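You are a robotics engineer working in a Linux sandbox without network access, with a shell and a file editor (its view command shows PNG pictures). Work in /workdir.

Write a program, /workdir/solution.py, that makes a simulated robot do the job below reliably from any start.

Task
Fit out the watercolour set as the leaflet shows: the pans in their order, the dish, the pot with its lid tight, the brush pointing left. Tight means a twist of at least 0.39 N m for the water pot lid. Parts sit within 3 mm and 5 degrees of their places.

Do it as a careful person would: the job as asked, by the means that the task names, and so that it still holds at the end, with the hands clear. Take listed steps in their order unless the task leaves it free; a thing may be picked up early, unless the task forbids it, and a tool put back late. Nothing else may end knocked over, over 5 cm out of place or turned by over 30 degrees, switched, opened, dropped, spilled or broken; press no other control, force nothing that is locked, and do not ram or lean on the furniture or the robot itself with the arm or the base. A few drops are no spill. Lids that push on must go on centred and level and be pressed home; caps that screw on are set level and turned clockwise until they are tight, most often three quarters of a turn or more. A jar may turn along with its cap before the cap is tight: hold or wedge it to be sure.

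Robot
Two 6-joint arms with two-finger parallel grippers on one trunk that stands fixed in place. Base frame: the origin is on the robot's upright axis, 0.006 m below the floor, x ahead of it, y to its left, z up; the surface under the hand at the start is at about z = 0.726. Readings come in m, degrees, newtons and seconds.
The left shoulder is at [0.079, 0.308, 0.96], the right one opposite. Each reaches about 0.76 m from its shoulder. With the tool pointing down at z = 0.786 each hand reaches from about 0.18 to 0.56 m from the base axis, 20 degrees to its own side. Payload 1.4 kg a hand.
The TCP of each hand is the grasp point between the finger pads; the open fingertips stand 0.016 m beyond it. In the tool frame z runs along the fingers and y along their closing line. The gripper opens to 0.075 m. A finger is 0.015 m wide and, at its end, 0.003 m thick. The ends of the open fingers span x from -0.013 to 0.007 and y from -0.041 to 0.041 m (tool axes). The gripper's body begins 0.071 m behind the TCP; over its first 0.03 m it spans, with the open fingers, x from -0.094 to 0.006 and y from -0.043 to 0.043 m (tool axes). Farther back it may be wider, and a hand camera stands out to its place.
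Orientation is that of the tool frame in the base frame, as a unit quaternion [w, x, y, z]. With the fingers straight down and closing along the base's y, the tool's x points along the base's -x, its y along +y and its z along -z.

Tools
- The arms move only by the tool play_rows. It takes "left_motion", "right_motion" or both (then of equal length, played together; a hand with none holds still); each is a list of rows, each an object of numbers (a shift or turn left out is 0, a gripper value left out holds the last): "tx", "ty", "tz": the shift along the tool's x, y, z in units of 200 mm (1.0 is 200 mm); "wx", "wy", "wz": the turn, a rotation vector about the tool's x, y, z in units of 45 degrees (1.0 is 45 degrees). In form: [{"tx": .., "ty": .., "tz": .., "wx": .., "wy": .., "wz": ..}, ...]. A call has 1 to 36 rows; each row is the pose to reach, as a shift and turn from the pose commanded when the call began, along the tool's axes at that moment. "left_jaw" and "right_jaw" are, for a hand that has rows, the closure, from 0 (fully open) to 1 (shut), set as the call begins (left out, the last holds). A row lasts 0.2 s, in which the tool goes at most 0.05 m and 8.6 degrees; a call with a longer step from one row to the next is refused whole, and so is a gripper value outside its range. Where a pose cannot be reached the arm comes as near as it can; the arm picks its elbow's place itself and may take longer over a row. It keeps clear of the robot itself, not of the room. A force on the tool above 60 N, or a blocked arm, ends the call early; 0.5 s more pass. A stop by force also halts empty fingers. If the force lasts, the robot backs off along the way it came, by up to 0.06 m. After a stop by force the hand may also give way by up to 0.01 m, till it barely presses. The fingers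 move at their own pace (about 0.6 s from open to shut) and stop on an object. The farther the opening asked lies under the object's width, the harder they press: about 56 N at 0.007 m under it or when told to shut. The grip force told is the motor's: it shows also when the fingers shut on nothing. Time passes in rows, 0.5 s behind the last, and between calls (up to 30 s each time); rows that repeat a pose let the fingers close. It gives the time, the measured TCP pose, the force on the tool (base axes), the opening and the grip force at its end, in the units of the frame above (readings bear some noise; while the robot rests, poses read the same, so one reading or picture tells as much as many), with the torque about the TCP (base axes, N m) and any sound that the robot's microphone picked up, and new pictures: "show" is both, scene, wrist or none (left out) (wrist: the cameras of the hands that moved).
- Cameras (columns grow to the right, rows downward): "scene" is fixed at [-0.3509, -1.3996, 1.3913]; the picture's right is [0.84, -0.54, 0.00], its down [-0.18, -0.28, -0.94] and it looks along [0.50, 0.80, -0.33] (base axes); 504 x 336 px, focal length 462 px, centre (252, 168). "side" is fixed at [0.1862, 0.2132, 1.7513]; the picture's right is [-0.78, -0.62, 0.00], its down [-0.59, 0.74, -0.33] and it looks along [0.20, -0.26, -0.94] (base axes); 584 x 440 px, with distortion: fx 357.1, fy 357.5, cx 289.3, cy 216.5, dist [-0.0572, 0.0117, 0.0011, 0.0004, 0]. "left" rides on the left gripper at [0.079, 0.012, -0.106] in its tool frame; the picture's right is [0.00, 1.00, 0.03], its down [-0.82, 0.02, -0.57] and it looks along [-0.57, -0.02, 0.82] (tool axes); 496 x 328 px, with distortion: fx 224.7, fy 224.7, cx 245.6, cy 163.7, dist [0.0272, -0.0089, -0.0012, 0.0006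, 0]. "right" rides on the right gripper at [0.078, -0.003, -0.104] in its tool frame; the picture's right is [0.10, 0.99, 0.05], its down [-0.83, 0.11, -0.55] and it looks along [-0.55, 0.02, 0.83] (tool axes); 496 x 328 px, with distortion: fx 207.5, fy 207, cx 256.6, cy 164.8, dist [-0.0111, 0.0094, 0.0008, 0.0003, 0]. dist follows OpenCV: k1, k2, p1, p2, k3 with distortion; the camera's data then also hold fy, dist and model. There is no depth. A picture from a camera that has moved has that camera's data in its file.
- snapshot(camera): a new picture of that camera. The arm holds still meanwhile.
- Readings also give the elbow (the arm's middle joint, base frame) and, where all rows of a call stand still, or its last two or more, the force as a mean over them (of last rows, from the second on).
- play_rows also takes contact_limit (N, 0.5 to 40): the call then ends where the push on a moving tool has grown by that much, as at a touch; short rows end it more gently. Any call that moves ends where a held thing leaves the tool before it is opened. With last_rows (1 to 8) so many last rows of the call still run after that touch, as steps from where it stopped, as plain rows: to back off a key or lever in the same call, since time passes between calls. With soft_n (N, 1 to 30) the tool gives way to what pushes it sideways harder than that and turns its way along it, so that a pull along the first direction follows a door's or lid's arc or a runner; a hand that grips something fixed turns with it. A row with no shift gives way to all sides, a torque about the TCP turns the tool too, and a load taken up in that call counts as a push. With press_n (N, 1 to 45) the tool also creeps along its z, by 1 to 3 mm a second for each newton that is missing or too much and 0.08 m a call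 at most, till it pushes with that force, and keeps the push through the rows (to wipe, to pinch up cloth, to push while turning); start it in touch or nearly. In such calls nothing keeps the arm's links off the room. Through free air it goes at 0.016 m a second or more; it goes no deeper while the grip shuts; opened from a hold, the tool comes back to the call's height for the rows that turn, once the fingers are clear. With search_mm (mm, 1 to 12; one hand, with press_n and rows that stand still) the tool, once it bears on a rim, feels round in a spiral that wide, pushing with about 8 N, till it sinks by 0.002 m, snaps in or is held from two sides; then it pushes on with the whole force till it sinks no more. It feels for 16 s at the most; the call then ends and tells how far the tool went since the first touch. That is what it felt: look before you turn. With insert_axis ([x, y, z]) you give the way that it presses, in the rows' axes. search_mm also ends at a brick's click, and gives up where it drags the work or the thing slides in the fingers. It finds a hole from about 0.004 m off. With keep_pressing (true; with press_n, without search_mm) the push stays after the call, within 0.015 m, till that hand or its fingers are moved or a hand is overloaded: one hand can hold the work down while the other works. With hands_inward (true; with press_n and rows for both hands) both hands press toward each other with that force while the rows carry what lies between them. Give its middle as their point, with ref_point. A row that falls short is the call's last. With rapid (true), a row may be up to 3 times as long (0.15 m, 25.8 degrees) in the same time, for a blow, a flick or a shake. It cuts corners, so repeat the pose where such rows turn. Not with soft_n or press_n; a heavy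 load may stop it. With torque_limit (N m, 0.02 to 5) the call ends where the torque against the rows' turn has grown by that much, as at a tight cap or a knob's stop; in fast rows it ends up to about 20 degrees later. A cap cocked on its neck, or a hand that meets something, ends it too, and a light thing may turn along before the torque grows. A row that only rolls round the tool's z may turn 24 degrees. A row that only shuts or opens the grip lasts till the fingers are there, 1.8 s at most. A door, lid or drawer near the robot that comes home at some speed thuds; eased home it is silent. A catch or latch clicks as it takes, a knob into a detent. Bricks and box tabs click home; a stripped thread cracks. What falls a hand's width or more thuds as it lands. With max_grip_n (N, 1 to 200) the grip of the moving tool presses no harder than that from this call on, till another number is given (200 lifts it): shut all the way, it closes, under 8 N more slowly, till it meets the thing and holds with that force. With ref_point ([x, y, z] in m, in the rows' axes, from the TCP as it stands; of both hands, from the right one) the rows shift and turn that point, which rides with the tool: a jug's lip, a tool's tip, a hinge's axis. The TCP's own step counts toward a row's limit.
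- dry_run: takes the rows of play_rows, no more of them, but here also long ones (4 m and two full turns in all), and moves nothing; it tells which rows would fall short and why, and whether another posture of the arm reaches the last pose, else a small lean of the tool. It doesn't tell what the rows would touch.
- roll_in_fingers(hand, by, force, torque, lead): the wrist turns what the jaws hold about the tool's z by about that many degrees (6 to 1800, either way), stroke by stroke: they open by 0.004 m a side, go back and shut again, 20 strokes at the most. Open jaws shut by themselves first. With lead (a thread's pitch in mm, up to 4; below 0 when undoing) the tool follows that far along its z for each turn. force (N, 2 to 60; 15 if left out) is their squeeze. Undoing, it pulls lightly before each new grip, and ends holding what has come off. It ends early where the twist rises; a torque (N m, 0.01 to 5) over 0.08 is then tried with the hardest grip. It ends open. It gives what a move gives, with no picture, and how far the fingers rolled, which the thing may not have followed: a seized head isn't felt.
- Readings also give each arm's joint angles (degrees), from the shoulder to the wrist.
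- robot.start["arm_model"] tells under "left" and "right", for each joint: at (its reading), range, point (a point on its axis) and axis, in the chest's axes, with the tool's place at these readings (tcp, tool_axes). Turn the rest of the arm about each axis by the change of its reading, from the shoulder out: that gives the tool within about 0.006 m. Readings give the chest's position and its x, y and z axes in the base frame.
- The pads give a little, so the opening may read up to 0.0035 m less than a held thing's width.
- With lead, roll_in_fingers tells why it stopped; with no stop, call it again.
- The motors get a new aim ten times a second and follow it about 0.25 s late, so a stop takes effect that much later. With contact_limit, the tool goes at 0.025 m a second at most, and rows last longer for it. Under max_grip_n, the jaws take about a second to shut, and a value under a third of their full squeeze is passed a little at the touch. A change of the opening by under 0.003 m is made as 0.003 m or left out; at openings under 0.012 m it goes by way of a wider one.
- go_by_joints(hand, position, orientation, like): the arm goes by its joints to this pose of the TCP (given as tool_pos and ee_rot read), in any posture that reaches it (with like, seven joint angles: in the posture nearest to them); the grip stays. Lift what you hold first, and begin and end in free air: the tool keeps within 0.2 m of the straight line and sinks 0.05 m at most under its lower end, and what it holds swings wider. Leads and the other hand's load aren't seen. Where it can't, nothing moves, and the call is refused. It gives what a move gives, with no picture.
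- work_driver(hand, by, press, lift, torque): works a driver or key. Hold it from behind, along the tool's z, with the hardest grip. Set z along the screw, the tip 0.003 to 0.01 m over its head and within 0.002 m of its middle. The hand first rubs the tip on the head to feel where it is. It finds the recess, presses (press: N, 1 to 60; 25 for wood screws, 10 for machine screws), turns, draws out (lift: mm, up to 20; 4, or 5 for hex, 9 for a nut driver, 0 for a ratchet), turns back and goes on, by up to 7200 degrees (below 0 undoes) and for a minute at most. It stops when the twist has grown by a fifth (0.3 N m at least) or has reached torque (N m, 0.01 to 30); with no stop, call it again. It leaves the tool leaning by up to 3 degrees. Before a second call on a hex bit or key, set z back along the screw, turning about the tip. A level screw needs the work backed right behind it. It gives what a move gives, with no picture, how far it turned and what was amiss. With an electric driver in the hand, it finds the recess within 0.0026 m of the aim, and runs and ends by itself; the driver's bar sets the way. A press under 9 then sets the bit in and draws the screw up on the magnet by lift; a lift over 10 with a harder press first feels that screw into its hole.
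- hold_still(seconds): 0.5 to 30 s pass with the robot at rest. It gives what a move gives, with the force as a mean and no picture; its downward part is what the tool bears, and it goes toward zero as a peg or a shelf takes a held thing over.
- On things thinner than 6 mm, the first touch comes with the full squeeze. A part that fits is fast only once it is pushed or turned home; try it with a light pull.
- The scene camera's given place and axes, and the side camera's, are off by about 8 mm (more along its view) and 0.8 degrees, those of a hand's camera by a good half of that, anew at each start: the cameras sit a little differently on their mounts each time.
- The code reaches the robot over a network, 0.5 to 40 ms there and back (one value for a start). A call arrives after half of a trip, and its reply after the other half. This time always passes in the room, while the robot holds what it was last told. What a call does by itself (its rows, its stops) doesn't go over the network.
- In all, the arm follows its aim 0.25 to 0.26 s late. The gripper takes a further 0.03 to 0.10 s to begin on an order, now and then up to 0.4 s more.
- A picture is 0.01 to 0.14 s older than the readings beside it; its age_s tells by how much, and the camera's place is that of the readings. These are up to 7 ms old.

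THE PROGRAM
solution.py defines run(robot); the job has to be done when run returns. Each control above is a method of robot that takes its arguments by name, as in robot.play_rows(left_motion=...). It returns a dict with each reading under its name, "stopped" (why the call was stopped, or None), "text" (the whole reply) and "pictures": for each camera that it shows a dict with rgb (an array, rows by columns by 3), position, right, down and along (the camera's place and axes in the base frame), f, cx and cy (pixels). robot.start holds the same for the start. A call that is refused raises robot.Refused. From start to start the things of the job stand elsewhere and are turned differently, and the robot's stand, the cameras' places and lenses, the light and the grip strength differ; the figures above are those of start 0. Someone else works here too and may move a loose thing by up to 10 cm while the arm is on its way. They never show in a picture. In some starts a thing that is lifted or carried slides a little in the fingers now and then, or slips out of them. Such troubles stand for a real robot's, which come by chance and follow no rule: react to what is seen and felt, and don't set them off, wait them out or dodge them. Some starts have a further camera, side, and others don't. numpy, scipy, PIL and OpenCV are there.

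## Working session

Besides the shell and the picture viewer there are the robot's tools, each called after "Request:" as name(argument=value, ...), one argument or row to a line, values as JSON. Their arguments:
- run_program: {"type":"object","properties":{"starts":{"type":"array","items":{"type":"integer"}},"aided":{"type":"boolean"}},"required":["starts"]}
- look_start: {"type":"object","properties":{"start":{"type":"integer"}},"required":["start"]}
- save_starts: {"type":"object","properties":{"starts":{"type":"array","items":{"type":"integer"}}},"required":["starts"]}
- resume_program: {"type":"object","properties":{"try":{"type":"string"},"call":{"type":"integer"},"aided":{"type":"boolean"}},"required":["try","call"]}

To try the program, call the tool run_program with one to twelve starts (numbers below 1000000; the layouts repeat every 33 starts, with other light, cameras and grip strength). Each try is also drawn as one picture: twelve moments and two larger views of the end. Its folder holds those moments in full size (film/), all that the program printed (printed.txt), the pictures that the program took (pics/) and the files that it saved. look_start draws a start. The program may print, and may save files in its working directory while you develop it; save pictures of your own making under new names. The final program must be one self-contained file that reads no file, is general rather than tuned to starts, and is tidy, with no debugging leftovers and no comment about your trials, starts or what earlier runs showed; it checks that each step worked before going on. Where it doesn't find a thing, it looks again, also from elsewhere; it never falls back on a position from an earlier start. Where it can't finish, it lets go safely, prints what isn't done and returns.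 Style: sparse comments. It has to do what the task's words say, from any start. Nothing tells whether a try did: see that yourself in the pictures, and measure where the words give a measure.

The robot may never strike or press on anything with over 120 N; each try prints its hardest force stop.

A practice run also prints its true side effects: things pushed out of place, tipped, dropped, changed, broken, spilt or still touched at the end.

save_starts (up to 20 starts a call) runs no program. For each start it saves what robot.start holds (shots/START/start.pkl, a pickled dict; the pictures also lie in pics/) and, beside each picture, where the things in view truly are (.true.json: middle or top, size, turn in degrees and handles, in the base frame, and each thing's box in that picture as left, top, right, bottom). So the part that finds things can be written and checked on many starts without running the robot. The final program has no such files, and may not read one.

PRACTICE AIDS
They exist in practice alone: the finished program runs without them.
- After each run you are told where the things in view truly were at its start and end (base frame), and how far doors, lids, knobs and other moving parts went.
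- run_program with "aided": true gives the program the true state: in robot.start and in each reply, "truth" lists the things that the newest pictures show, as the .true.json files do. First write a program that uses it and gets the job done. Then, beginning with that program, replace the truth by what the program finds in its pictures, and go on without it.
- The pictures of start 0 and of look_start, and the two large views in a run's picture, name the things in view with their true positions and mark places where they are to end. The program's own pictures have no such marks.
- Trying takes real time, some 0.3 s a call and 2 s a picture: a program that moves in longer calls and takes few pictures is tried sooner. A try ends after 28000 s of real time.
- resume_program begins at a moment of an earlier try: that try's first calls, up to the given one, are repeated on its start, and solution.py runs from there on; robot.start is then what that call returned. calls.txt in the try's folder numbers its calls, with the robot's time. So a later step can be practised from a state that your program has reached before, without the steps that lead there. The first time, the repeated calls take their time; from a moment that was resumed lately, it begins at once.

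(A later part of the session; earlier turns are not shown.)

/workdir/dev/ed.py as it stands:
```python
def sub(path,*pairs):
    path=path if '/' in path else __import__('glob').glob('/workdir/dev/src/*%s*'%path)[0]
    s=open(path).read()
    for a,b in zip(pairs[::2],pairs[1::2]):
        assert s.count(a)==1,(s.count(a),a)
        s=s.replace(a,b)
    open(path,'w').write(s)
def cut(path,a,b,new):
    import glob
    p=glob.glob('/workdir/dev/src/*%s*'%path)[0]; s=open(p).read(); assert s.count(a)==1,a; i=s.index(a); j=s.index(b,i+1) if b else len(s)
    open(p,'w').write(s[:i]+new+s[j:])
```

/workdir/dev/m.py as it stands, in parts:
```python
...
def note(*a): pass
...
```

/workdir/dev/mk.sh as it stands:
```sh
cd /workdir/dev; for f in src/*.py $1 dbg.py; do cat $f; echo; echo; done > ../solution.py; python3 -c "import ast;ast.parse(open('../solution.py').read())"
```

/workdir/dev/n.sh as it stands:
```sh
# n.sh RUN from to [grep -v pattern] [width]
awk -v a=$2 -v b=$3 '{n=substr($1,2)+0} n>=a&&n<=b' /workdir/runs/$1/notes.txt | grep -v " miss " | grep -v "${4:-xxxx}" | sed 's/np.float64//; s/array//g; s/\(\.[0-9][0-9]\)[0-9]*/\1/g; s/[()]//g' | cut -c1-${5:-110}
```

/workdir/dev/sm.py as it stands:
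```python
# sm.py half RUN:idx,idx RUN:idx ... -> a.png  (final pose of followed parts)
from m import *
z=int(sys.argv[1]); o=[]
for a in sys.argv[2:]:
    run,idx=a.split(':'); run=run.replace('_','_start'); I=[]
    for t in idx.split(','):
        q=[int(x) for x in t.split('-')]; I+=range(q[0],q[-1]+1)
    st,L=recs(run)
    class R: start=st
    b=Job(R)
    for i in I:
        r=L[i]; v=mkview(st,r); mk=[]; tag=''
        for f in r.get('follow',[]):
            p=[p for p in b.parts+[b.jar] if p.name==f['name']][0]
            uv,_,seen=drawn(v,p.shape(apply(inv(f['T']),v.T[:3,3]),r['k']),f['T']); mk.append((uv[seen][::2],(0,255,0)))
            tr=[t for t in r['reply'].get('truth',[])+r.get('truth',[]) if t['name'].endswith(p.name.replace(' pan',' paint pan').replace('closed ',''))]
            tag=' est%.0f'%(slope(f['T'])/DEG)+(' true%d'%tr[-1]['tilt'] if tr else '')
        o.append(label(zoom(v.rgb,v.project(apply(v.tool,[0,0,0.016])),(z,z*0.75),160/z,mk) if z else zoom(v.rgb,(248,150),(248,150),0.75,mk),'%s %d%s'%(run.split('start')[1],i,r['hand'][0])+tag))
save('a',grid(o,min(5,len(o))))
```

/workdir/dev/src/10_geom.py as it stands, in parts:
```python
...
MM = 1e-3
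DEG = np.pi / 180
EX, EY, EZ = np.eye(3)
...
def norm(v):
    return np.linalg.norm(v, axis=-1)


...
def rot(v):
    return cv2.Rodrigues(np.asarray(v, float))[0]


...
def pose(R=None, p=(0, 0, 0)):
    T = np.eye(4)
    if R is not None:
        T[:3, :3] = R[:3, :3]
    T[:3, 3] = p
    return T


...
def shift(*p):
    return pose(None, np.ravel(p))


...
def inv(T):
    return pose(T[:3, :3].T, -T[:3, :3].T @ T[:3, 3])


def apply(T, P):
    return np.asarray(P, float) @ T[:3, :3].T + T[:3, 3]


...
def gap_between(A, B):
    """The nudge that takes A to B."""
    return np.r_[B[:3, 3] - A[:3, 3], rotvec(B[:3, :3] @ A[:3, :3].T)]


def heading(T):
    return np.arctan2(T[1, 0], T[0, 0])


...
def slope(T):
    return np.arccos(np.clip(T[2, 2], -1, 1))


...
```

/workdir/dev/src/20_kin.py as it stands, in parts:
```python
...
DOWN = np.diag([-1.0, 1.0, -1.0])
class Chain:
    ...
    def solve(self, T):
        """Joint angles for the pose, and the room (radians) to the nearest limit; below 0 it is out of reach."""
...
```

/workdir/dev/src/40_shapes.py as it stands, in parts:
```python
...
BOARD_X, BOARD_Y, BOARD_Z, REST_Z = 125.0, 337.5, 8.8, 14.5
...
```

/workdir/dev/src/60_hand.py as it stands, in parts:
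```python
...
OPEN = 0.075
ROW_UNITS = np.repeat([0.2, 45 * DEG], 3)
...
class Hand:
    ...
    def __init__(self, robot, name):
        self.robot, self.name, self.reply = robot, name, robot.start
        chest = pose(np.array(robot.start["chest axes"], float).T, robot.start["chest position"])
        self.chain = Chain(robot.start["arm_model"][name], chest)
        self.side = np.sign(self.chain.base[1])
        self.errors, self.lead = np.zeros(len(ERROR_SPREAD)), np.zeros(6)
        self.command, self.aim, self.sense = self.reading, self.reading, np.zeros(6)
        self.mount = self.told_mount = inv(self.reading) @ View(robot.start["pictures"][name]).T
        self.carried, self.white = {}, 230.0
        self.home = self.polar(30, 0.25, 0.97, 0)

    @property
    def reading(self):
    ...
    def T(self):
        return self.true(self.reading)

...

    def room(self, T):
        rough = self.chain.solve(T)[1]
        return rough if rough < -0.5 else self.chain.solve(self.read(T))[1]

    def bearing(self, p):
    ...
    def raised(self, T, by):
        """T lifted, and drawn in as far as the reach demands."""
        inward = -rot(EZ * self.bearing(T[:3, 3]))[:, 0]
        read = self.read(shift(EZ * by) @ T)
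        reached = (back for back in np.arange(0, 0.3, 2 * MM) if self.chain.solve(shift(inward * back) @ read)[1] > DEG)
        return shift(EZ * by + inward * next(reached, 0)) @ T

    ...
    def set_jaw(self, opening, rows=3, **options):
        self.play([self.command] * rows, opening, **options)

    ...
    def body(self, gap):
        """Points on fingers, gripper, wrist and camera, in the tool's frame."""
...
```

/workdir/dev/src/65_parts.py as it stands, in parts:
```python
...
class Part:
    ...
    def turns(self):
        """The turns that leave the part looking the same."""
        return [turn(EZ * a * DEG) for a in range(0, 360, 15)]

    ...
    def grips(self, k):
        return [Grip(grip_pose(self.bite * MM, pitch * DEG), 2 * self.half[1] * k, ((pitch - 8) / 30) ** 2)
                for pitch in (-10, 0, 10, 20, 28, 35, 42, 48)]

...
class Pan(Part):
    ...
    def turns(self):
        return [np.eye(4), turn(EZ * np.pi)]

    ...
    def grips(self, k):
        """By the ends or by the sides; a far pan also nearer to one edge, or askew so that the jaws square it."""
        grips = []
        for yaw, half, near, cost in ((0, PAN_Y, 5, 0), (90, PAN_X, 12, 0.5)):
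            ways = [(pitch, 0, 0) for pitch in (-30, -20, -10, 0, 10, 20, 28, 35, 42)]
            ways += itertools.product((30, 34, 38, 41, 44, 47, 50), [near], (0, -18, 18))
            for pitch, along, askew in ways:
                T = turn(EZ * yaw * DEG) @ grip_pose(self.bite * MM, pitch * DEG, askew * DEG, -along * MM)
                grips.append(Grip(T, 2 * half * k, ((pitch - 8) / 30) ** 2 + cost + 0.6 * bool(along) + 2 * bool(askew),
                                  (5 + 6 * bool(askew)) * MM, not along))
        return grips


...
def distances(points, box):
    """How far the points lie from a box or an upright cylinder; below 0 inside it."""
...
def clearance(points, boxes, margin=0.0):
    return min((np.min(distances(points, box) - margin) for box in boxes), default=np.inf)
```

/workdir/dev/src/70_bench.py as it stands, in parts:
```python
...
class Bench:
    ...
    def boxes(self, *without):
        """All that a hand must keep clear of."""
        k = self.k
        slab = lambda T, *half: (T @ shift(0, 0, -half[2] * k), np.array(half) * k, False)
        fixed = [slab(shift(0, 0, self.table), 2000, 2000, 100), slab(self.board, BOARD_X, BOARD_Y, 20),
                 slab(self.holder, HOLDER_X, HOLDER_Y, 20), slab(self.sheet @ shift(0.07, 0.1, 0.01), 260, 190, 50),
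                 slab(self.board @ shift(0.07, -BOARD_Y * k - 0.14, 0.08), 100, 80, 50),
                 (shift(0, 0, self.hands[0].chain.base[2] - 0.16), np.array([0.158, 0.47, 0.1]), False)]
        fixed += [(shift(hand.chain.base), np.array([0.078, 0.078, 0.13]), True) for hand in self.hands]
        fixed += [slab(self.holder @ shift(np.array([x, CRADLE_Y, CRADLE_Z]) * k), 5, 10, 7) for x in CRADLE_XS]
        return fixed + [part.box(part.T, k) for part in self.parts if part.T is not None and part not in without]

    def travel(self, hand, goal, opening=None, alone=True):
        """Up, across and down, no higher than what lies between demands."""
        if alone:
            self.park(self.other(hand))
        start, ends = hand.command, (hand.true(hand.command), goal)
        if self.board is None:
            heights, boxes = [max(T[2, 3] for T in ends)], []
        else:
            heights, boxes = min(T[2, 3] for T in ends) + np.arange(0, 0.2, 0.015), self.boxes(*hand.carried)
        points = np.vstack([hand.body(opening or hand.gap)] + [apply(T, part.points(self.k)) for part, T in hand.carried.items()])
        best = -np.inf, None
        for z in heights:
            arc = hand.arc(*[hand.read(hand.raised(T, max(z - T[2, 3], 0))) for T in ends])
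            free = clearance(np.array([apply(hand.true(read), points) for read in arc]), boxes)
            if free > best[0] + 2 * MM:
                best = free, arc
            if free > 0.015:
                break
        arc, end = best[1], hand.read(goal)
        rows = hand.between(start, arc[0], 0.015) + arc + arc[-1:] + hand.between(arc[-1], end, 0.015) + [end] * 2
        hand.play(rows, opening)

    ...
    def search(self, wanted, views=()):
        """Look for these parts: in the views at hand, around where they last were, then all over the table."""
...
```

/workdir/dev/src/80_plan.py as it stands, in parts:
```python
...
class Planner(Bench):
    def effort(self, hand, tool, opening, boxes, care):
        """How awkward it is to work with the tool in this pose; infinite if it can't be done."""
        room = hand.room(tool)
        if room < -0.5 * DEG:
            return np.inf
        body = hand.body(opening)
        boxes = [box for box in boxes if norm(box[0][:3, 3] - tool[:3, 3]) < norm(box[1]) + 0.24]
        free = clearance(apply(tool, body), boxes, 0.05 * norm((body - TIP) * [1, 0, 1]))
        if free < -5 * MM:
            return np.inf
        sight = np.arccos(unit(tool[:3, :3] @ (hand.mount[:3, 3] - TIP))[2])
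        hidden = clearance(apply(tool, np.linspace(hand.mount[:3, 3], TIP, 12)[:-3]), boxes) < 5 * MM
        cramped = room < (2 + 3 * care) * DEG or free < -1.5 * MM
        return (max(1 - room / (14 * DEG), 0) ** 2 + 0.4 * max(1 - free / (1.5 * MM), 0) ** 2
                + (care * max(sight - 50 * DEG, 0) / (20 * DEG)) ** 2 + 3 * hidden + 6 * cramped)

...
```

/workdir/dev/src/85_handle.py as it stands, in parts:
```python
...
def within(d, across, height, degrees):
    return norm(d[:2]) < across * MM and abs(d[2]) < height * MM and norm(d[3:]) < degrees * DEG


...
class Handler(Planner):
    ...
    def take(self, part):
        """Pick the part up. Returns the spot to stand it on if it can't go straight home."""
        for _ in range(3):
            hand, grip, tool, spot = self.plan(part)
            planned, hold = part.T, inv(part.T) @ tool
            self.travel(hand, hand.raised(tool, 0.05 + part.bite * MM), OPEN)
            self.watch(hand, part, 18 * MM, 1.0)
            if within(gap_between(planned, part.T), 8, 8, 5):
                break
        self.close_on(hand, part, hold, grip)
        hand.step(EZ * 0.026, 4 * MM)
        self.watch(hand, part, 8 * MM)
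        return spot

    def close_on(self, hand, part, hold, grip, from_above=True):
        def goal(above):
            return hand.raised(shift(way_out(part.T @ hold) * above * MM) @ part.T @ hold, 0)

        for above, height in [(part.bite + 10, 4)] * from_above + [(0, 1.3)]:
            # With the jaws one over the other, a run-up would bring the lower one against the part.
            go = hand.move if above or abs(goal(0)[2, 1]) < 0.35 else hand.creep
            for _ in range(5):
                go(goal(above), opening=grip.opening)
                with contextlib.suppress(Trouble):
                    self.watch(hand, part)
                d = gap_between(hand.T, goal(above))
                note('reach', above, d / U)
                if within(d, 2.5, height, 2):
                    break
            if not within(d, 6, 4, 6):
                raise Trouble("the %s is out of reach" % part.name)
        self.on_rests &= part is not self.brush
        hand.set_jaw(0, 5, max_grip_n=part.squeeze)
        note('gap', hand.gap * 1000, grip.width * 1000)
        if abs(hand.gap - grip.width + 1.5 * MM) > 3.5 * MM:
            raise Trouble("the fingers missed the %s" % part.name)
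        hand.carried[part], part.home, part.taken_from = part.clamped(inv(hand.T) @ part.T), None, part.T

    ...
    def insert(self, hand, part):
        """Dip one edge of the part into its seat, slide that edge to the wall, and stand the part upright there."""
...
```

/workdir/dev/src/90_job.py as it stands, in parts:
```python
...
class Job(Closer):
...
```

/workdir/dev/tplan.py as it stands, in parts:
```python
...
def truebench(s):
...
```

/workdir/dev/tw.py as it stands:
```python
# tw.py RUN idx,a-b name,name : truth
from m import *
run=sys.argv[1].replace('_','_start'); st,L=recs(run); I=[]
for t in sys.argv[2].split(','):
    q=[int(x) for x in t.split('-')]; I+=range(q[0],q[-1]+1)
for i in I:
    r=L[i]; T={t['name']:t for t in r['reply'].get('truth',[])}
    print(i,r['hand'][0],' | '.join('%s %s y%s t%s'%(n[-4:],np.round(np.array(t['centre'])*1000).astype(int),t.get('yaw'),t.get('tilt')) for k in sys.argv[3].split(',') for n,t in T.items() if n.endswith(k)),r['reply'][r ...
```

View /workdir/dev/a.png

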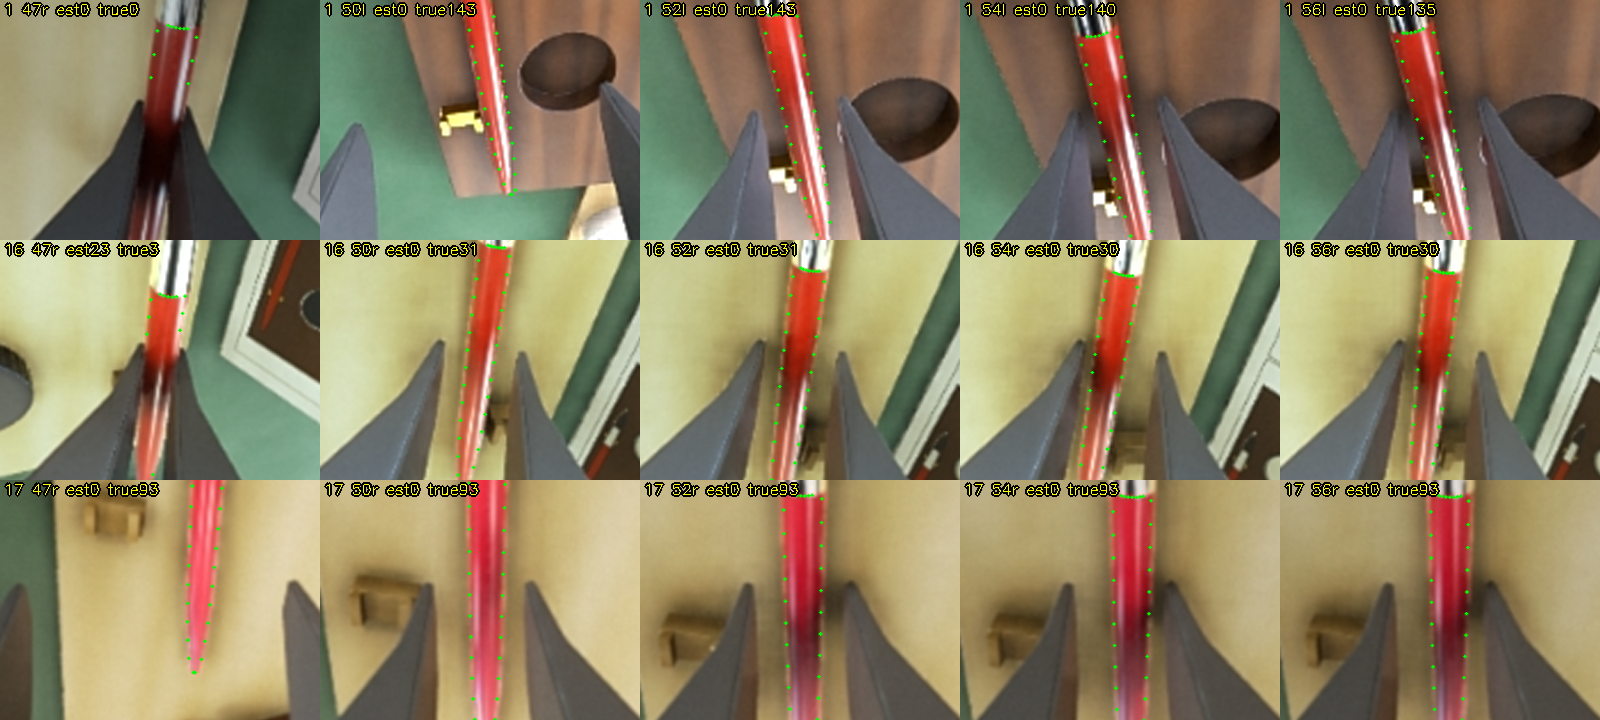

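```bash
cd /workdir/dev && cp -r src /tmp/src_bak5 && python3 - <<'E'
from ed import *
sub('60_','''        self.carried, self.white = {}, 230.0
''','''        self.carried, self.white = {}, 230.0
        self.trunk = [(shift(0, 0, self.chain.base[2] - 0.16), np.array([0.158, 0.47, 0.1]), False),
                      (shift(self.chain.base), np.array([0.068, 0.068, 0.13]), True)]
''','''        rough = self.chain.solve(T)[1]
        return rough if rough < -0.5 else self.chain.solve(self.read(T))[1]
''','''        """The room (radians) to the nearest limit: that of a joint, or the distance that the robot keeps from its trunk."""
        rough = self.chain.solve(T)[1]
        if rough < -0.5:
            return rough
        read = self.read(T)
        return min(self.chain.solve(read)[1], 25 * clearance(apply(read, self.body(OPEN)), self.trunk, 0.012))
''')
sub('70_','''slab(self.board @ shift(0.07, -BOARD_Y * k - 0.14, 0.08), 100, 80, 50),
                 (shift(0, 0, self.hands[0].chain.base[2] - 0.16), np.array([0.158, 0.47, 0.1]), False)]
        fixed += [(shift(hand.chain.base), np.array([0.078, 0.078, 0.13]), True) for hand in self.hands]
''','''slab(self.board @ shift(0.07, -BOARD_Y * k - 0.14, 0.08), 100, 80, 50), *self.hands[0].trunk, self.hands[1].trunk[1]]
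''')
sub('85_','''                if within(d, 2.5, height, 2):
                    break
''','''                if within(d, 2.5, height, 2):
                    break
                if part is self.brush and not above and d[2] < -3.5 * MM:  # the fingertips have met the ground
                    hold = inv(part.T) @ shift(0, 0, 0.5 * MM - d[2]) @ part.T @ hold
''')
E
(python3 tplan.py 0 10 > /tmp/p0.txt &  python3 tplan.py 10 20 > /tmp/p1.txt; wait); cat /tmp/p0.txt /tmp/p1.txt | cut -c1-230; ls ../shots | tr '\n' ' '
```

```text
0 l10:0.0 l10:0.0 l42:2.8>l10:0.0 l42n:3.0>r10:0.0 l20:0.4 l20n:2.1>r10:0.0 r20:0.3 l10:1.8>r20:0.4 r10:0.0 r10:0.0 r10:0.0 r10:0.0  10s
1 l20n:0.8 l10:0.0 l20:0.3 r10:0.0 r28:1.5 l28:1.0 r20:1.3 l10:1.5>r10:0.0 r10:0.0 r10:0.0 r10:0.0 r10:0.2  8s
2 l28:1.9>r10:0.0 l10:1.5>r10:0.0 l20:1.6>r10:0.0 l42n:3.2>r10:0.0 l50:4.6>r10:0.0 l20:1.6>r10:0.0 l28:1.3 l28:1.4 r10:0.0 r10:0.0 r10:0.0 r10:0.2  11s
3 l28n:2.4>r10:0.3 l10:1.5>r10:0.0 l44n:3.7>r10:0.0 l41n:3.5>r10:0.0 l28:1.5 l28:1.3 l20:0.4 l20n:1.8 r10:0.0 r10:0.0 r10:0.0 r10:0.2  10s
4 l28:1.4 l20:0.7 l20n:1.5 l20:0.4 l10:0.0 l10:0.0 l10:0.0 l10:0.0 r10:0.0 r10:0.0 r10:0.0 r10:0.0  7s
5 l20:0.3 FAIL-orange pan l10:0.0 l10:0.0 l10:0.0 l10:0.0 l20:0.3 l20:0.4 l10:0.0 r20:0.3 r20:0.3 r0:0.3  7s
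6 l10:2.9>r28:1.6 l10:2.5>r28:1.3 l28:2.2>r20:0.4 l10:1.5>r10:0.0 l20:1.6>r10:0.0 l10:1.5>r10:0.0 l10:1.5>r10:0.0 r10:0.5 r20:0.3 r0:0.1 r28:1.1 r10:0.3  12s
7 l28:1.2 l20:0.4 l10:0.1 l10:0.0 l10:0.0 l20:0.4 l20:1.6>l10:0.0 l0:0.1 r10:0.0 r10:0.0 r0:0.3 r0:0.1  8s
8 l10:1.5>r10:0.0 r28:1.1 l10:1.5>r10:0.0 l10:1.5>r10:0.0 l20n:1.9>r10:0.0 r10:0.0 l10:0.8 l20n:1.4 r10:0.0 r10:0.0 r10:0.0 r10:0.2  10s
9 l28:1.9>r10:0.0 l10:1.5>r10:0.0 l20:1.6>r10:0.0 l10:0.5 l20n:1.3 l35n:2.5>r10:0.0 l0:0.1 l35n:2.5>l10:0.0 r10:0.0 r20:0.3 r20:0.3 r10:0.0  10s
10 l10:0.0 l10:0.0 l10:0.1 l10:0.0 l20:0.4 l20:0.4 l28:1.4 l35:2.5 r20:0.2 r10:2.4>l28:1.1 r20:2.6>l28:1.2 r20:1.9  8s
11 l20n:0.9 l28n:2.6 l20n:1.4 l20n:1.4 l28n:2.8 l28n:2.6 l28n:2.6 l28n:2.8 l0:0.3 r20:0.3 r20:0.4 r0:0.3  6s
12 l42:3.2>r20:0.4 l28:1.3 l20:0.5 l20:0.4 l20:0.9 l28:1.4 l10:0.0 l10:0.0 r0:0.1 r10:0.0 r10:0.0 r10:0.2  8s
13 l35n:2.6>l0:0.1 l10:0.0 l10:0.3 l20:0.4 l28:1.2 l28:1.2 l10:1.5>r10:0.0 r10:0.0 r10:0.0 r10:3.4 r10:0.0 r10:0.0  8s
14 l10:0.0 l28:1.3 l10:0.1 l10:0.0 l28:1.3 l10:0.4 l20:0.5 l28:1.3 r0:0.1 r10:0.0 r10:0.0 r10:0.2  7s
15 l10:0.0 l10:0.0 l10:0.0 l10:0.0 l10:0.2 l20:0.3 l28:1.1 l10:1.7>r0:0.2 r20:0.3 r10:0.0 r0:0.2 r10:0.2  8s
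16 l10:0.0 l10:0.0 l10:0.0 l10:0.0 l10:0.0 l10:0.0 l10:0.0 l10:0.4 r10:0.0 r10:0.0 r0:0.2 r10:0.0  7s
17 l20n:0.9 l20n:1.5 l20n:1.5 r10:0.0 l42:2.9>r10:0.0 l20n:1.8 l35n:2.6>r10:0.0 l20:1.9>r20:0.3 r10:0.0 r10:0.0 r10:0.0 r10:0.0  9s
18 l10:0.1 l10:0.0 l28n:2.2>l10:0.0 l10:0.0 l10:0.0 l28n:2.4>l10:0.0 l20:0.4 l20:0.5 r10:0.0 r0:0.2 r0:0.2 r10:0.1  8s
19 l20:0.4 l10:0.0 l10:0.0 l10:0.0 l10:0.0 l10:0.0 l10:0.1 l20:0.4 r10:0.0 r20:0.6 r28:1.1 r10:0.1  7s
0 1 10 11 12 13 14 15 16 17 18 19 2 3 4 5 6 7 8 9 
```

```bash
cd /workdir/dev && cat > /tmp/t1.py <<'E'
import sys; sys.path.insert(0,'/workdir/dev')
from tplan import *
for s in range(20):
    b=truebench(s)
    print(s,[(p.name,(p.T[:2,3]*1000).round().tolist(),round(heading(p.T)/DEG)) for p in b.parts if p.T[0,3]<0.27])
b=truebench(5); p=b.pans[1]; h=b.hands[0]
print([(q.name,(q.T[:2,3]*1000).round().tolist()) for q in b.parts if norm(q.T[:2,3]-p.T[:2,3])<0.12])
for g in p.grips(b.k):
  if g.neat:
    for S in p.turns():
        t=p.T@S@g.T
        print(round(180-slope(g.T)/DEG),round(g.width*1000),'room %.0f'%(h.chain.solve(t)[1]/DEG),'trunk open %.0f grip %.0f'%tuple(clearance(apply(t,h.body(o)),h.trunk)*1000 for o in (OPEN,g.opening)), end=' | ') if h.chain.solve(t)[1]>0 else 0
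E
python3 /tmp/t1.py | cut -c1-1500
```

```text
0 []
1 []
2 []
3 []
4 []
5 [('orange pan', [188.0, 360.0], -161)]
6 []
7 []
8 []
9 []
10 []
11 []
12 []
13 [('pot', [198.0, -402.0], 81)]
14 []
15 []
16 []
17 []
18 []
19 []
[('orange pan', [188.0, 360.0])]
30 41 room 46 trunk open 9 grip 11 | 20 41 room 39 trunk open 5 grip 5 | 10 41 room 29 trunk open -5 grip -5 | 0 41 room 19 trunk open -28 grip -28 | 10 41 room 9 trunk open -46 grip -46 | 30 26 room 24 trunk open -17 grip -5 | 30 26 room 29 trunk open -49 grip -40 | 20 26 room 17 trunk open -20 grip -9 | 20 26 room 22 trunk open -52 grip -40 | 10 26 room 12 trunk open -24 grip -13 | 10 26 room 16 trunk open -50 grip -42 | 0 26 room 9 trunk open -28 grip -18 | 0 26 room 11 trunk open -46 grip -38 | 10 26 room 9 trunk open -32 grip -22 | 10 26 room 9 trunk open -47 grip -35 | 20 26 room 11 trunk open -36 grip -26 | 20 26 room 9 trunk open -37 grip -29 | 28 26 room 3 trunk open -39 grip -32 | 28 26 room 11 trunk open -34 grip -25 | 35 26 room 5 trunk open -30 grip -20 | 
```

```bash
cd /workdir/dev && grep -h CALL ../runs/023_start{5,8,10,11,12}/notes.txt | sed 's/^#[0-9]* CALL [0-9]* //; s/[0-9.]\+/N/g' | cut -c1-260 | sort | uniq -c | sort -rn | head -12; sh n.sh 023_start5 64 67 xxxx 330
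```

```text
     14 play_rows None left hand out of reach, approached as far as the arm can: row N (row N: the arm would meet the robot's body; short by N m and N degrees)
      2 play_rows None right hand out of reach, approached as far as the arm can: row N (row N: the arm would meet the other arm; short by N m and N degrees)
      1 play_rows stopped in row N (left hand): the held thing left the tool; the commanded pose is now the measured one 
      1 play_rows None left hand out of reach, approached as far as the arm can: row N (row N: the arm would meet the other arm; short by N m and N degrees)
#64 yellow pan 1 0.99 110 [-0.01 -0.17 -0.18 0. -0.01 0.03] loose 0.00 0.48
#64 holder 0.92 0.88 239 [-0.31 -0.09 -0.09 -0.04 0.07 -0.02]
#64 AT [-1.93 -1.3 8.67 -6.9 11.1 0.17] F [-7.9, 0.5, 1.3]
#64 TRY yellow pan [1 1 0] off [-0.17 0.56 -0.33]
#64 stage [-2.13 -1.92 0.24] -2.69
#64 stage [ 0.99 -0.3 1.16] -3.34
#64 stage [0.11 1.28 1.24] -4.88
#64 stage [2.51 1.92 1.97] -5.35
#64 stage [1.79 1.88 2.43] -4.12
#64 sink -3.61 -3.43
#65 yellow pan 1 0.99 89 [-0. -0.36 -0.24 0. -0. 0.15] loose 0.00 0.37
#65 holder 0.86 0.82 251 [ 0.92 -0.68 0.33 -0.03 -0.05 -0.27]
#65 AT [-0.57 0.46 -3.73 -0.1 0.24 0.22] F [4.6, -0.1, 3.8]
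#65 DONE True
#66 holder 0.83 0.79 323 [ 1.85 -0.54 1.31 -0.11 -0.16 -0.26]
#66 yellow pan 1 0.99 94 [ 0.31 0.06 0.37 0. 0. -0. ] loose 0.00 0.19
#66 HOME yellow pan 0.38 -0.30 0.00 [-0.02 0.31 0.37]
#66 plan orange pan 1.96 0.97 0.98 0.03 left pitch 30 width 41.2 False
#66 CALL 278 play_rows None left hand out of reach, approached as far as the arm can: row 27 row 27: the arm would meet the robot's body; short by 0.00 m and 0.0 degrees
#66 TROUBLE left hand: it fell short
```

```bash
cd /workdir/dev && cat > exp13.py <<'E'
import pickle
def run(robot):
    job = Job(robot); hand = job.hands[0]; out = []
    for gap in (0.075, 0.05, 0.02):
        hand.set_jaw(gap, 6)
        for roll, pitch, z in itertools.product((0, 20, 45, 90), (-40, -30, -15), (0.745, 0.80)):
            T = pose(rot(EZ * roll * DEG) @ rot(-EY * pitch * DEG) @ DOWN, (0.2, 0.36, z))
            reads = [shift(x - 0.2, 0, 0) @ T for x in np.arange(0.27, 0.145, -0.0035)]
            rows = [dict(zip(("tx", "ty", "tz", "wx", "wy", "wz"), np.round(gap_between(np.eye(4), inv(hand.command) @ r) / ROW_UNITS, 3).tolist())) for r in reads]
            try: txt = robot._r.dry_run(**{hand.name + '_motion': rows})['text']
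            except robot.Refused as e: txt = str(e)
            m = re.search(r"row (\d+): ([^;]*)", txt); i = int(m[1]) - 1 if m else -1
            P = apply(reads[i], hand.body(gap)); d = distances(P, hand.trunk[0])
            note('DRY', gap, roll, pitch, z, m and m[2][-12:], 'x', reads[i][0, 3] * 1000, 'clear', d.min() * 1000, 'open', clearance(apply(reads[i], hand.body(OPEN)), hand.trunk) * 1000, hand.body(gap)[d.argmin()] * 1000)
E
sh mk.sh exp13.py
```

```text
(no output)
```

Request:
run_program(
  starts=[5],
  aided=true,
)

```text
start 5: the program ran to its end; ended at 8 s after 75 calls; force stops 0; side effects: none; picture: runs/025_start5/film.png
truly, at the start (base frame, m): walnut paint holder middle [0.466, 0.124, 0.744], turned -82.0 degrees; yellow paint pan middle [0.552, 0.53, 0.726], turned -13.0 degrees; orange paint pan middle [0.188, 0.36, 0.726], turned -161.0 degrees; red paint pan middle [0.541, 0.347, 0.734], turned -142.0 degrees; purple paint pan middle [0.304, 0.268, 0.726], turned -140.0 degrees; blue paint pan middle [0.456, 0.394, 0.734], turned 125.0 degrees; green paint pan middle [0.474, 0.313, 0.734], turned -20.0 degrees; brown paint pan middle [0.321, 0.406, 0.726], turned -169.0 degrees; black paint pan middle [0.537, 0.427, 0.734], turned -120.0 degrees; mixing dish middle [0.407, -0.073, 0.736], turned 120.0 degrees; water pot middle [0.441, -0.16, 0.751], turned -3.0 degrees; red paint brush middle [0.621, -0.05, 0.742], turned 97.0 degrees; water pot lid middle [0.534, -0.103, 0.733], turned 109.0 degrees; watercolour work board middle [0.497, 0.156, 0.73], turned -83.0 degrees
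truly, at the end (base frame, m): walnut paint holder middle [0.466, 0.124, 0.744], turned -82.0 degrees; yellow paint pan middle [0.552, 0.53, 0.726], turned -13.0 degrees; orange paint pan middle [0.188, 0.36, 0.726], turned -161.0 degrees; red paint pan middle [0.541, 0.347, 0.734], turned -142.0 degrees; purple paint pan middle [0.304, 0.268, 0.726], turned -140.0 degrees; blue paint pan middle [0.456, 0.394, 0.734], turned 125.0 degrees; green paint pan middle [0.474, 0.313, 0.734], turned -20.0 degrees; brown paint pan middle [0.321, 0.406, 0.726], turned -169.0 degrees; black paint pan middle [0.537, 0.427, 0.734], turned -120.0 degrees; mixing dish middle [0.407, -0.073, 0.736], turned 120.0 degrees; water pot middle [0.441, -0.16, 0.751], turned -3.0 degrees; red paint brush middle [0.621, -0.05, 0.742], turned 97.0 degrees; water pot lid middle [0.534, -0.103, 0.733], turned 109.0 degrees; watercolour work board middle [0.497, 0.156, 0.73], turned -83.0 degrees
```

```bash
cd /workdir/dev && grep DRY ../runs/025_start5/notes.txt | grep " 0.745 " | cut -d' ' -f3- | sed "s/robot's //" | cut -c1-90
```

```text
0.075 0 -40 0.745 None x 147 clear -25.8 open -25.8 [ 6.5 -37.5 16. ]
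0.075 0 -30 0.745 None x 147 clear -24.1 open -24.1 [ 6.5 -37.5 16. ]
0.075 0 -15 0.745 body x 158 clear -10.4 open -10.4 [ 6.5 -37.5 16. ]
0.075 20 -40 0.745 body x 147 clear -38.5 open -38.5 [ 6.5 39.8 16. ]
0.075 20 -30 0.745 body x 161 clear -22.9 open -22.9 [ 6.5 39.8 16. ]
0.075 20 -15 0.745 body x 175 clear -5.9 open -7.21 [ 6.5 39.8 16. ]
0.075 45 -40 0.745 body x 179 clear -17.9 open -17.9 [ 6.5 39.8 16. ]
0.075 45 -30 0.745 body x 186 clear -9.78 open -9.78 [ 6.5 39.8 16. ]
0.075 45 -15 0.745 body x 196 clear 1.79 open 1.79 [ 6.5 57.03 -44. ]
0.075 90 -40 0.745 body x 224 clear 7 open 7 [-61.17 59.5 -64. ]
0.075 90 -30 0.745 body x 224 clear 7 open 7 [-61.17 59.5 -64. ]
0.075 90 -15 0.745 body x 224 clear 7 open 7 [-95. 59.5 -64. ]
0.05 0 -40 0.745 None x 147 clear -25.8 open -25.8 [ 6.5 -25. 16. ]
0.05 0 -30 0.745 None x 147 clear -24.1 open -24.1 [ 6.5 -25. 16. ]
0.05 0 -15 0.745 body x 158 clear -10.4 open -10.4 [ 6.5 -25. 16. ]
0.05 20 -40 0.745 None x 147 clear -34.2 open -38.5 [ 6.5 27.3 16. ]
0.05 20 -30 0.745 body x 158 clear -22.1 open -26.4 [ 6.5 27.3 16. ]
0.05 20 -15 0.745 body x 168 clear -8.63 open -13 [ 6.5 27.3 16. ]
0.05 45 -40 0.745 body x 172 clear -16.1 open -24.9 [ 6.5 27.3 16. ]
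0.05 45 -30 0.745 body x 179 clear -7.94 open -16.8 [ 6.5 27.3 16. ]
0.05 45 -15 0.745 body x 189 clear 2.97 open -5.21 [ 82.74 33.51 -99.03]
0.05 90 -40 0.745 body x 210 clear 4.5 open -7 [-68.5 48. -66. ]
0.05 90 -30 0.745 body x 210 clear 4.5 open -7 [-68.5 48. -66. ]
0.05 90 -15 0.745 body x 210 clear 4.5 open -7 [-94. 48. -66.]
0.02 0 -40 0.745 None x 147 clear -25.8 open -25.8 [ 6.5 -10. 16. ]
0.02 0 -30 0.745 None x 147 clear -24.1 open -24.1 [ 6.5 -10. 16. ]
0.02 0 -15 0.745 body x 158 clear -10.4 open -10.4 [ 6.5 -10. 16. ]
0.02 20 -40 0.745 None x 147 clear -29.1 open -38.5 [ 6.5 12.3 16. ]
0.02 20 -30 0.745 body x 151 clear -24 open -33.4 [ 6.5 12.3 16. ]
0.02 20 -15 0.745 body x 165 clear -7 open -16.4 [ 6.5 12.3 16. ]
0.02 45 -40 0.745 body x 158 clear -19.5 open -38.9 [ 6.5 12.3 16. ]
0.02 45 -30 0.745 body x 168 clear -7.83 open -27.3 [ 6.5 12.3 16. ]
0.02 45 -15 0.745 body x 179 clear -6.33 open -15.7 [ 8. 48. -66.]
0.02 90 -40 0.745 body x 203 clear -2.5 open -14 [-68.5 48. -66. ]
0.02 90 -30 0.745 body x 203 clear -2.5 open -14 [-68.5 48. -66. ]
0.02 90 -15 0.745 body x 203 clear -2.5 open -14 [-68.5 48. -66. ]
```

```bash
cd /workdir/dev && python3 - <<'E'
from ed import *
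sub('60_','''    def room(self, T):
        """The room (radians) to the nearest limit: that of a joint, or the distance that the robot keeps from its trunk."""
''','''    def spare(self, read, gap):
        """How much nearer to its trunk the robot would let gripper and camera come."""
        body = self.body(gap)
        return clearance(apply(read, body[body[:, 2] < -0.04]), self.trunk, 0.01)

    def room(self, T, gap=OPEN):
        """The room (radians) to the nearest limit, be it a joint's or the trunk."""
''','''25 * clearance(apply(read, self.body(OPEN)), self.trunk, 0.012))''','''10 * self.spare(read, gap))''')
sub('80_','room = hand.room(tool)','room = hand.room(tool, opening)')
sub('70_','''            if free > best[0] + 2 * MM:
''','''            free = min(free, *(hand.spare(read, opening or hand.gap) + 0.01 for read in arc))
            if free > best[0] + 2 * MM:
''')
sub('85_','''            self.travel(hand, hand.raised(tool, 0.05 + part.bite * MM), OPEN)
''','''            above = hand.raised(tool, 0.05 + part.bite * MM)
            self.travel(hand, above, OPEN if hand.room(above) > 0 else grip.opening)
''')
sub('65_','''for pitch in (-10, 0, 10, 20, 28, 35, 42, 48)]''','''for pitch in (-30, -20, -10, 0, 10, 20, 28, 35, 42, 48)]''',
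'''for pitch in (-30, -20, -10, 0, 10, 20, 28, 35, 42)]
''','''for pitch in (-40, -30, -20, -10, 0, 10, 20, 28, 35, 42)]
''')
E
(python3 tplan.py 5 6 > /tmp/p0.txt &  python3 tplan.py 13 14 > /tmp/p1.txt; wait); cat /tmp/p0.txt /tmp/p1.txt | cut -c1-230; sh n.sh 023_start13 225 234 "holder" 110 | head -40;  python3 sm.py 0 023_13:226,227,230,231,233,234,235,236; python3 tw.py 023_13 233-240 pot | head; grep -A12 "truly, at the end" ../runs/023_start13/*.txt | head -3 | cut -c1-100; ls ../runs/023_start13
```

```text
5 l20:0.3 l30:8.7 l10:0.0 l10:0.0 l10:0.0 l10:0.0 l20:0.4 l20:0.4 l10:0.0 r20:0.3 r20:0.3 r0:0.3  8s
13 l35n:2.6>l0:0.1 l0:0.1 l10:0.3 l20:0.4 l28:1.2 l28:1.2 l10:1.5>r10:0.0 r10:0.0 r10:0.0 r20:0.9 r10:0.0 r10:0.0  9s
#225 dish 0.99 0.98 116 [-1.02 0.85 1.62 -0. -0. -0. ] loose 0.00 0.12
#225 HOME dish 0.68 -1.98 0.00 [-1.18 0.61 1.62]
#225 plan pot 0.07 0.03 0.03 0.00 right pitch 0 width 43.4 False
#226 pot 0.30 0.19 28 [-1.1 -0.02 4.81 0. 0. 0. ] loose 0 1.48e-06
#226 UNSEEN pot
#226 TROUBLE the pot isn't where it was
#230 assign pot 0.18 2.25, [ 189.7 , -402.59, 778.37], [0.12, 0.19, 0.17]
#230 plan pot 0.36 0.18 0.18 0.00 right pitch 10 width 43.4 False
#231 pot 0.82 0.79 71 [ 0.13 -0.6 2.02 -0. 0. -0. ] loose 0 8.54e-07
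#232 pot 0.25 0.19 24 [0.46 1.42 1.62 0. 0. 0. ] loose 0 1.21e-06
#232 UNSEEN pot
#232 reach 35 [-0.56 0.01 0.91 -0.03 -0.15 -0.02]
#233 pot 0 0 0 [0. 0. 0. 0. 0. 0.] loose 0 8.54e-07
#233 UNSEEN pot
#233 reach 0 [ 0.04 -0.32 -0.04 0.01 -0.07 -0.02]
#233 gap 41.8 43.4
#234 pot 0.36 0.34 34 [ 1.1 0.17 -0.97 -0. -0. -0. ] loose 0 2.41e-06
#234 UNSEEN pot
#234 VARIANT 9
#234 entry [-1. -0.09 0. ] 0 [-0.04 0.17]
#234 CALL 1371 play_rows stopped in row 9 right hand: the held thing left the tool; the commanded pose is now 
#234 TROUBLE right hand: stopped in row 9 right hand: the held thing left the tool; the commanded pose is now 
233 r  pot [ 198 -402  754] y81.0 t0 [0.3, -0.4, 0.3]
234 r  pot [ 201 -403  778] y81.0 t0 [0.9, 0.0, -3.7]
235 r  pot [ 223 -272  751] y-174.0 t90 [-4.7, -2.4, -1.0]
236 r  pot [ 223 -272  751] y-174.0 t90 [-0.2, 0.2, 2.3]
237 r  pot [ 223 -272  751] y-174.0 t90 [-0.5, -1.1, 2.0]
238 r  pot [ 223 -272  751] y-174.0 t90 [-4.2, 1.0, -0.2]
239 r  pot [ 223 -272  751] y-174.0 t90 [-1.9, 1.1, 1.1]
240 r  pot [ 223 -272  751] y-174.0 t90 [4.8, -0.9, -1.7]
calls.txt
film
film.png
log.pkl
notes.txt
pics
printed.txt
solution.py
```

View /workdir/dev/a.png

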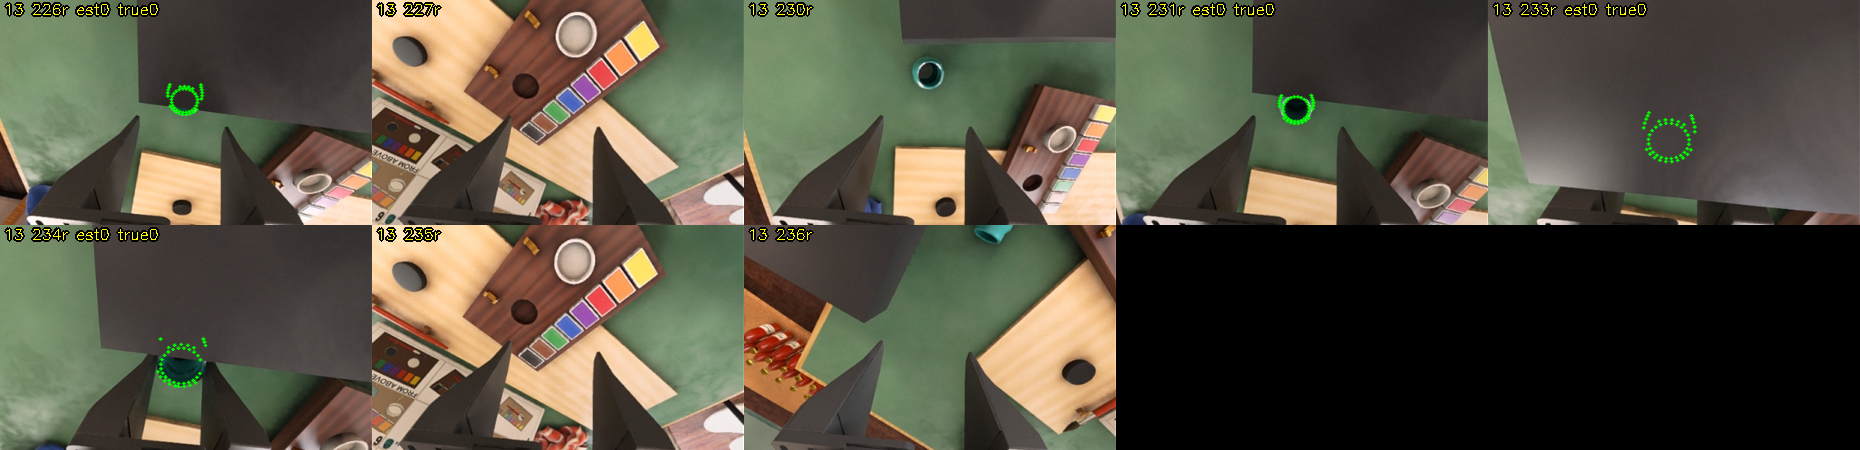

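```bash
cd /workdir/dev && sh mk.sh exp10.py
```

```text
(no output)
```

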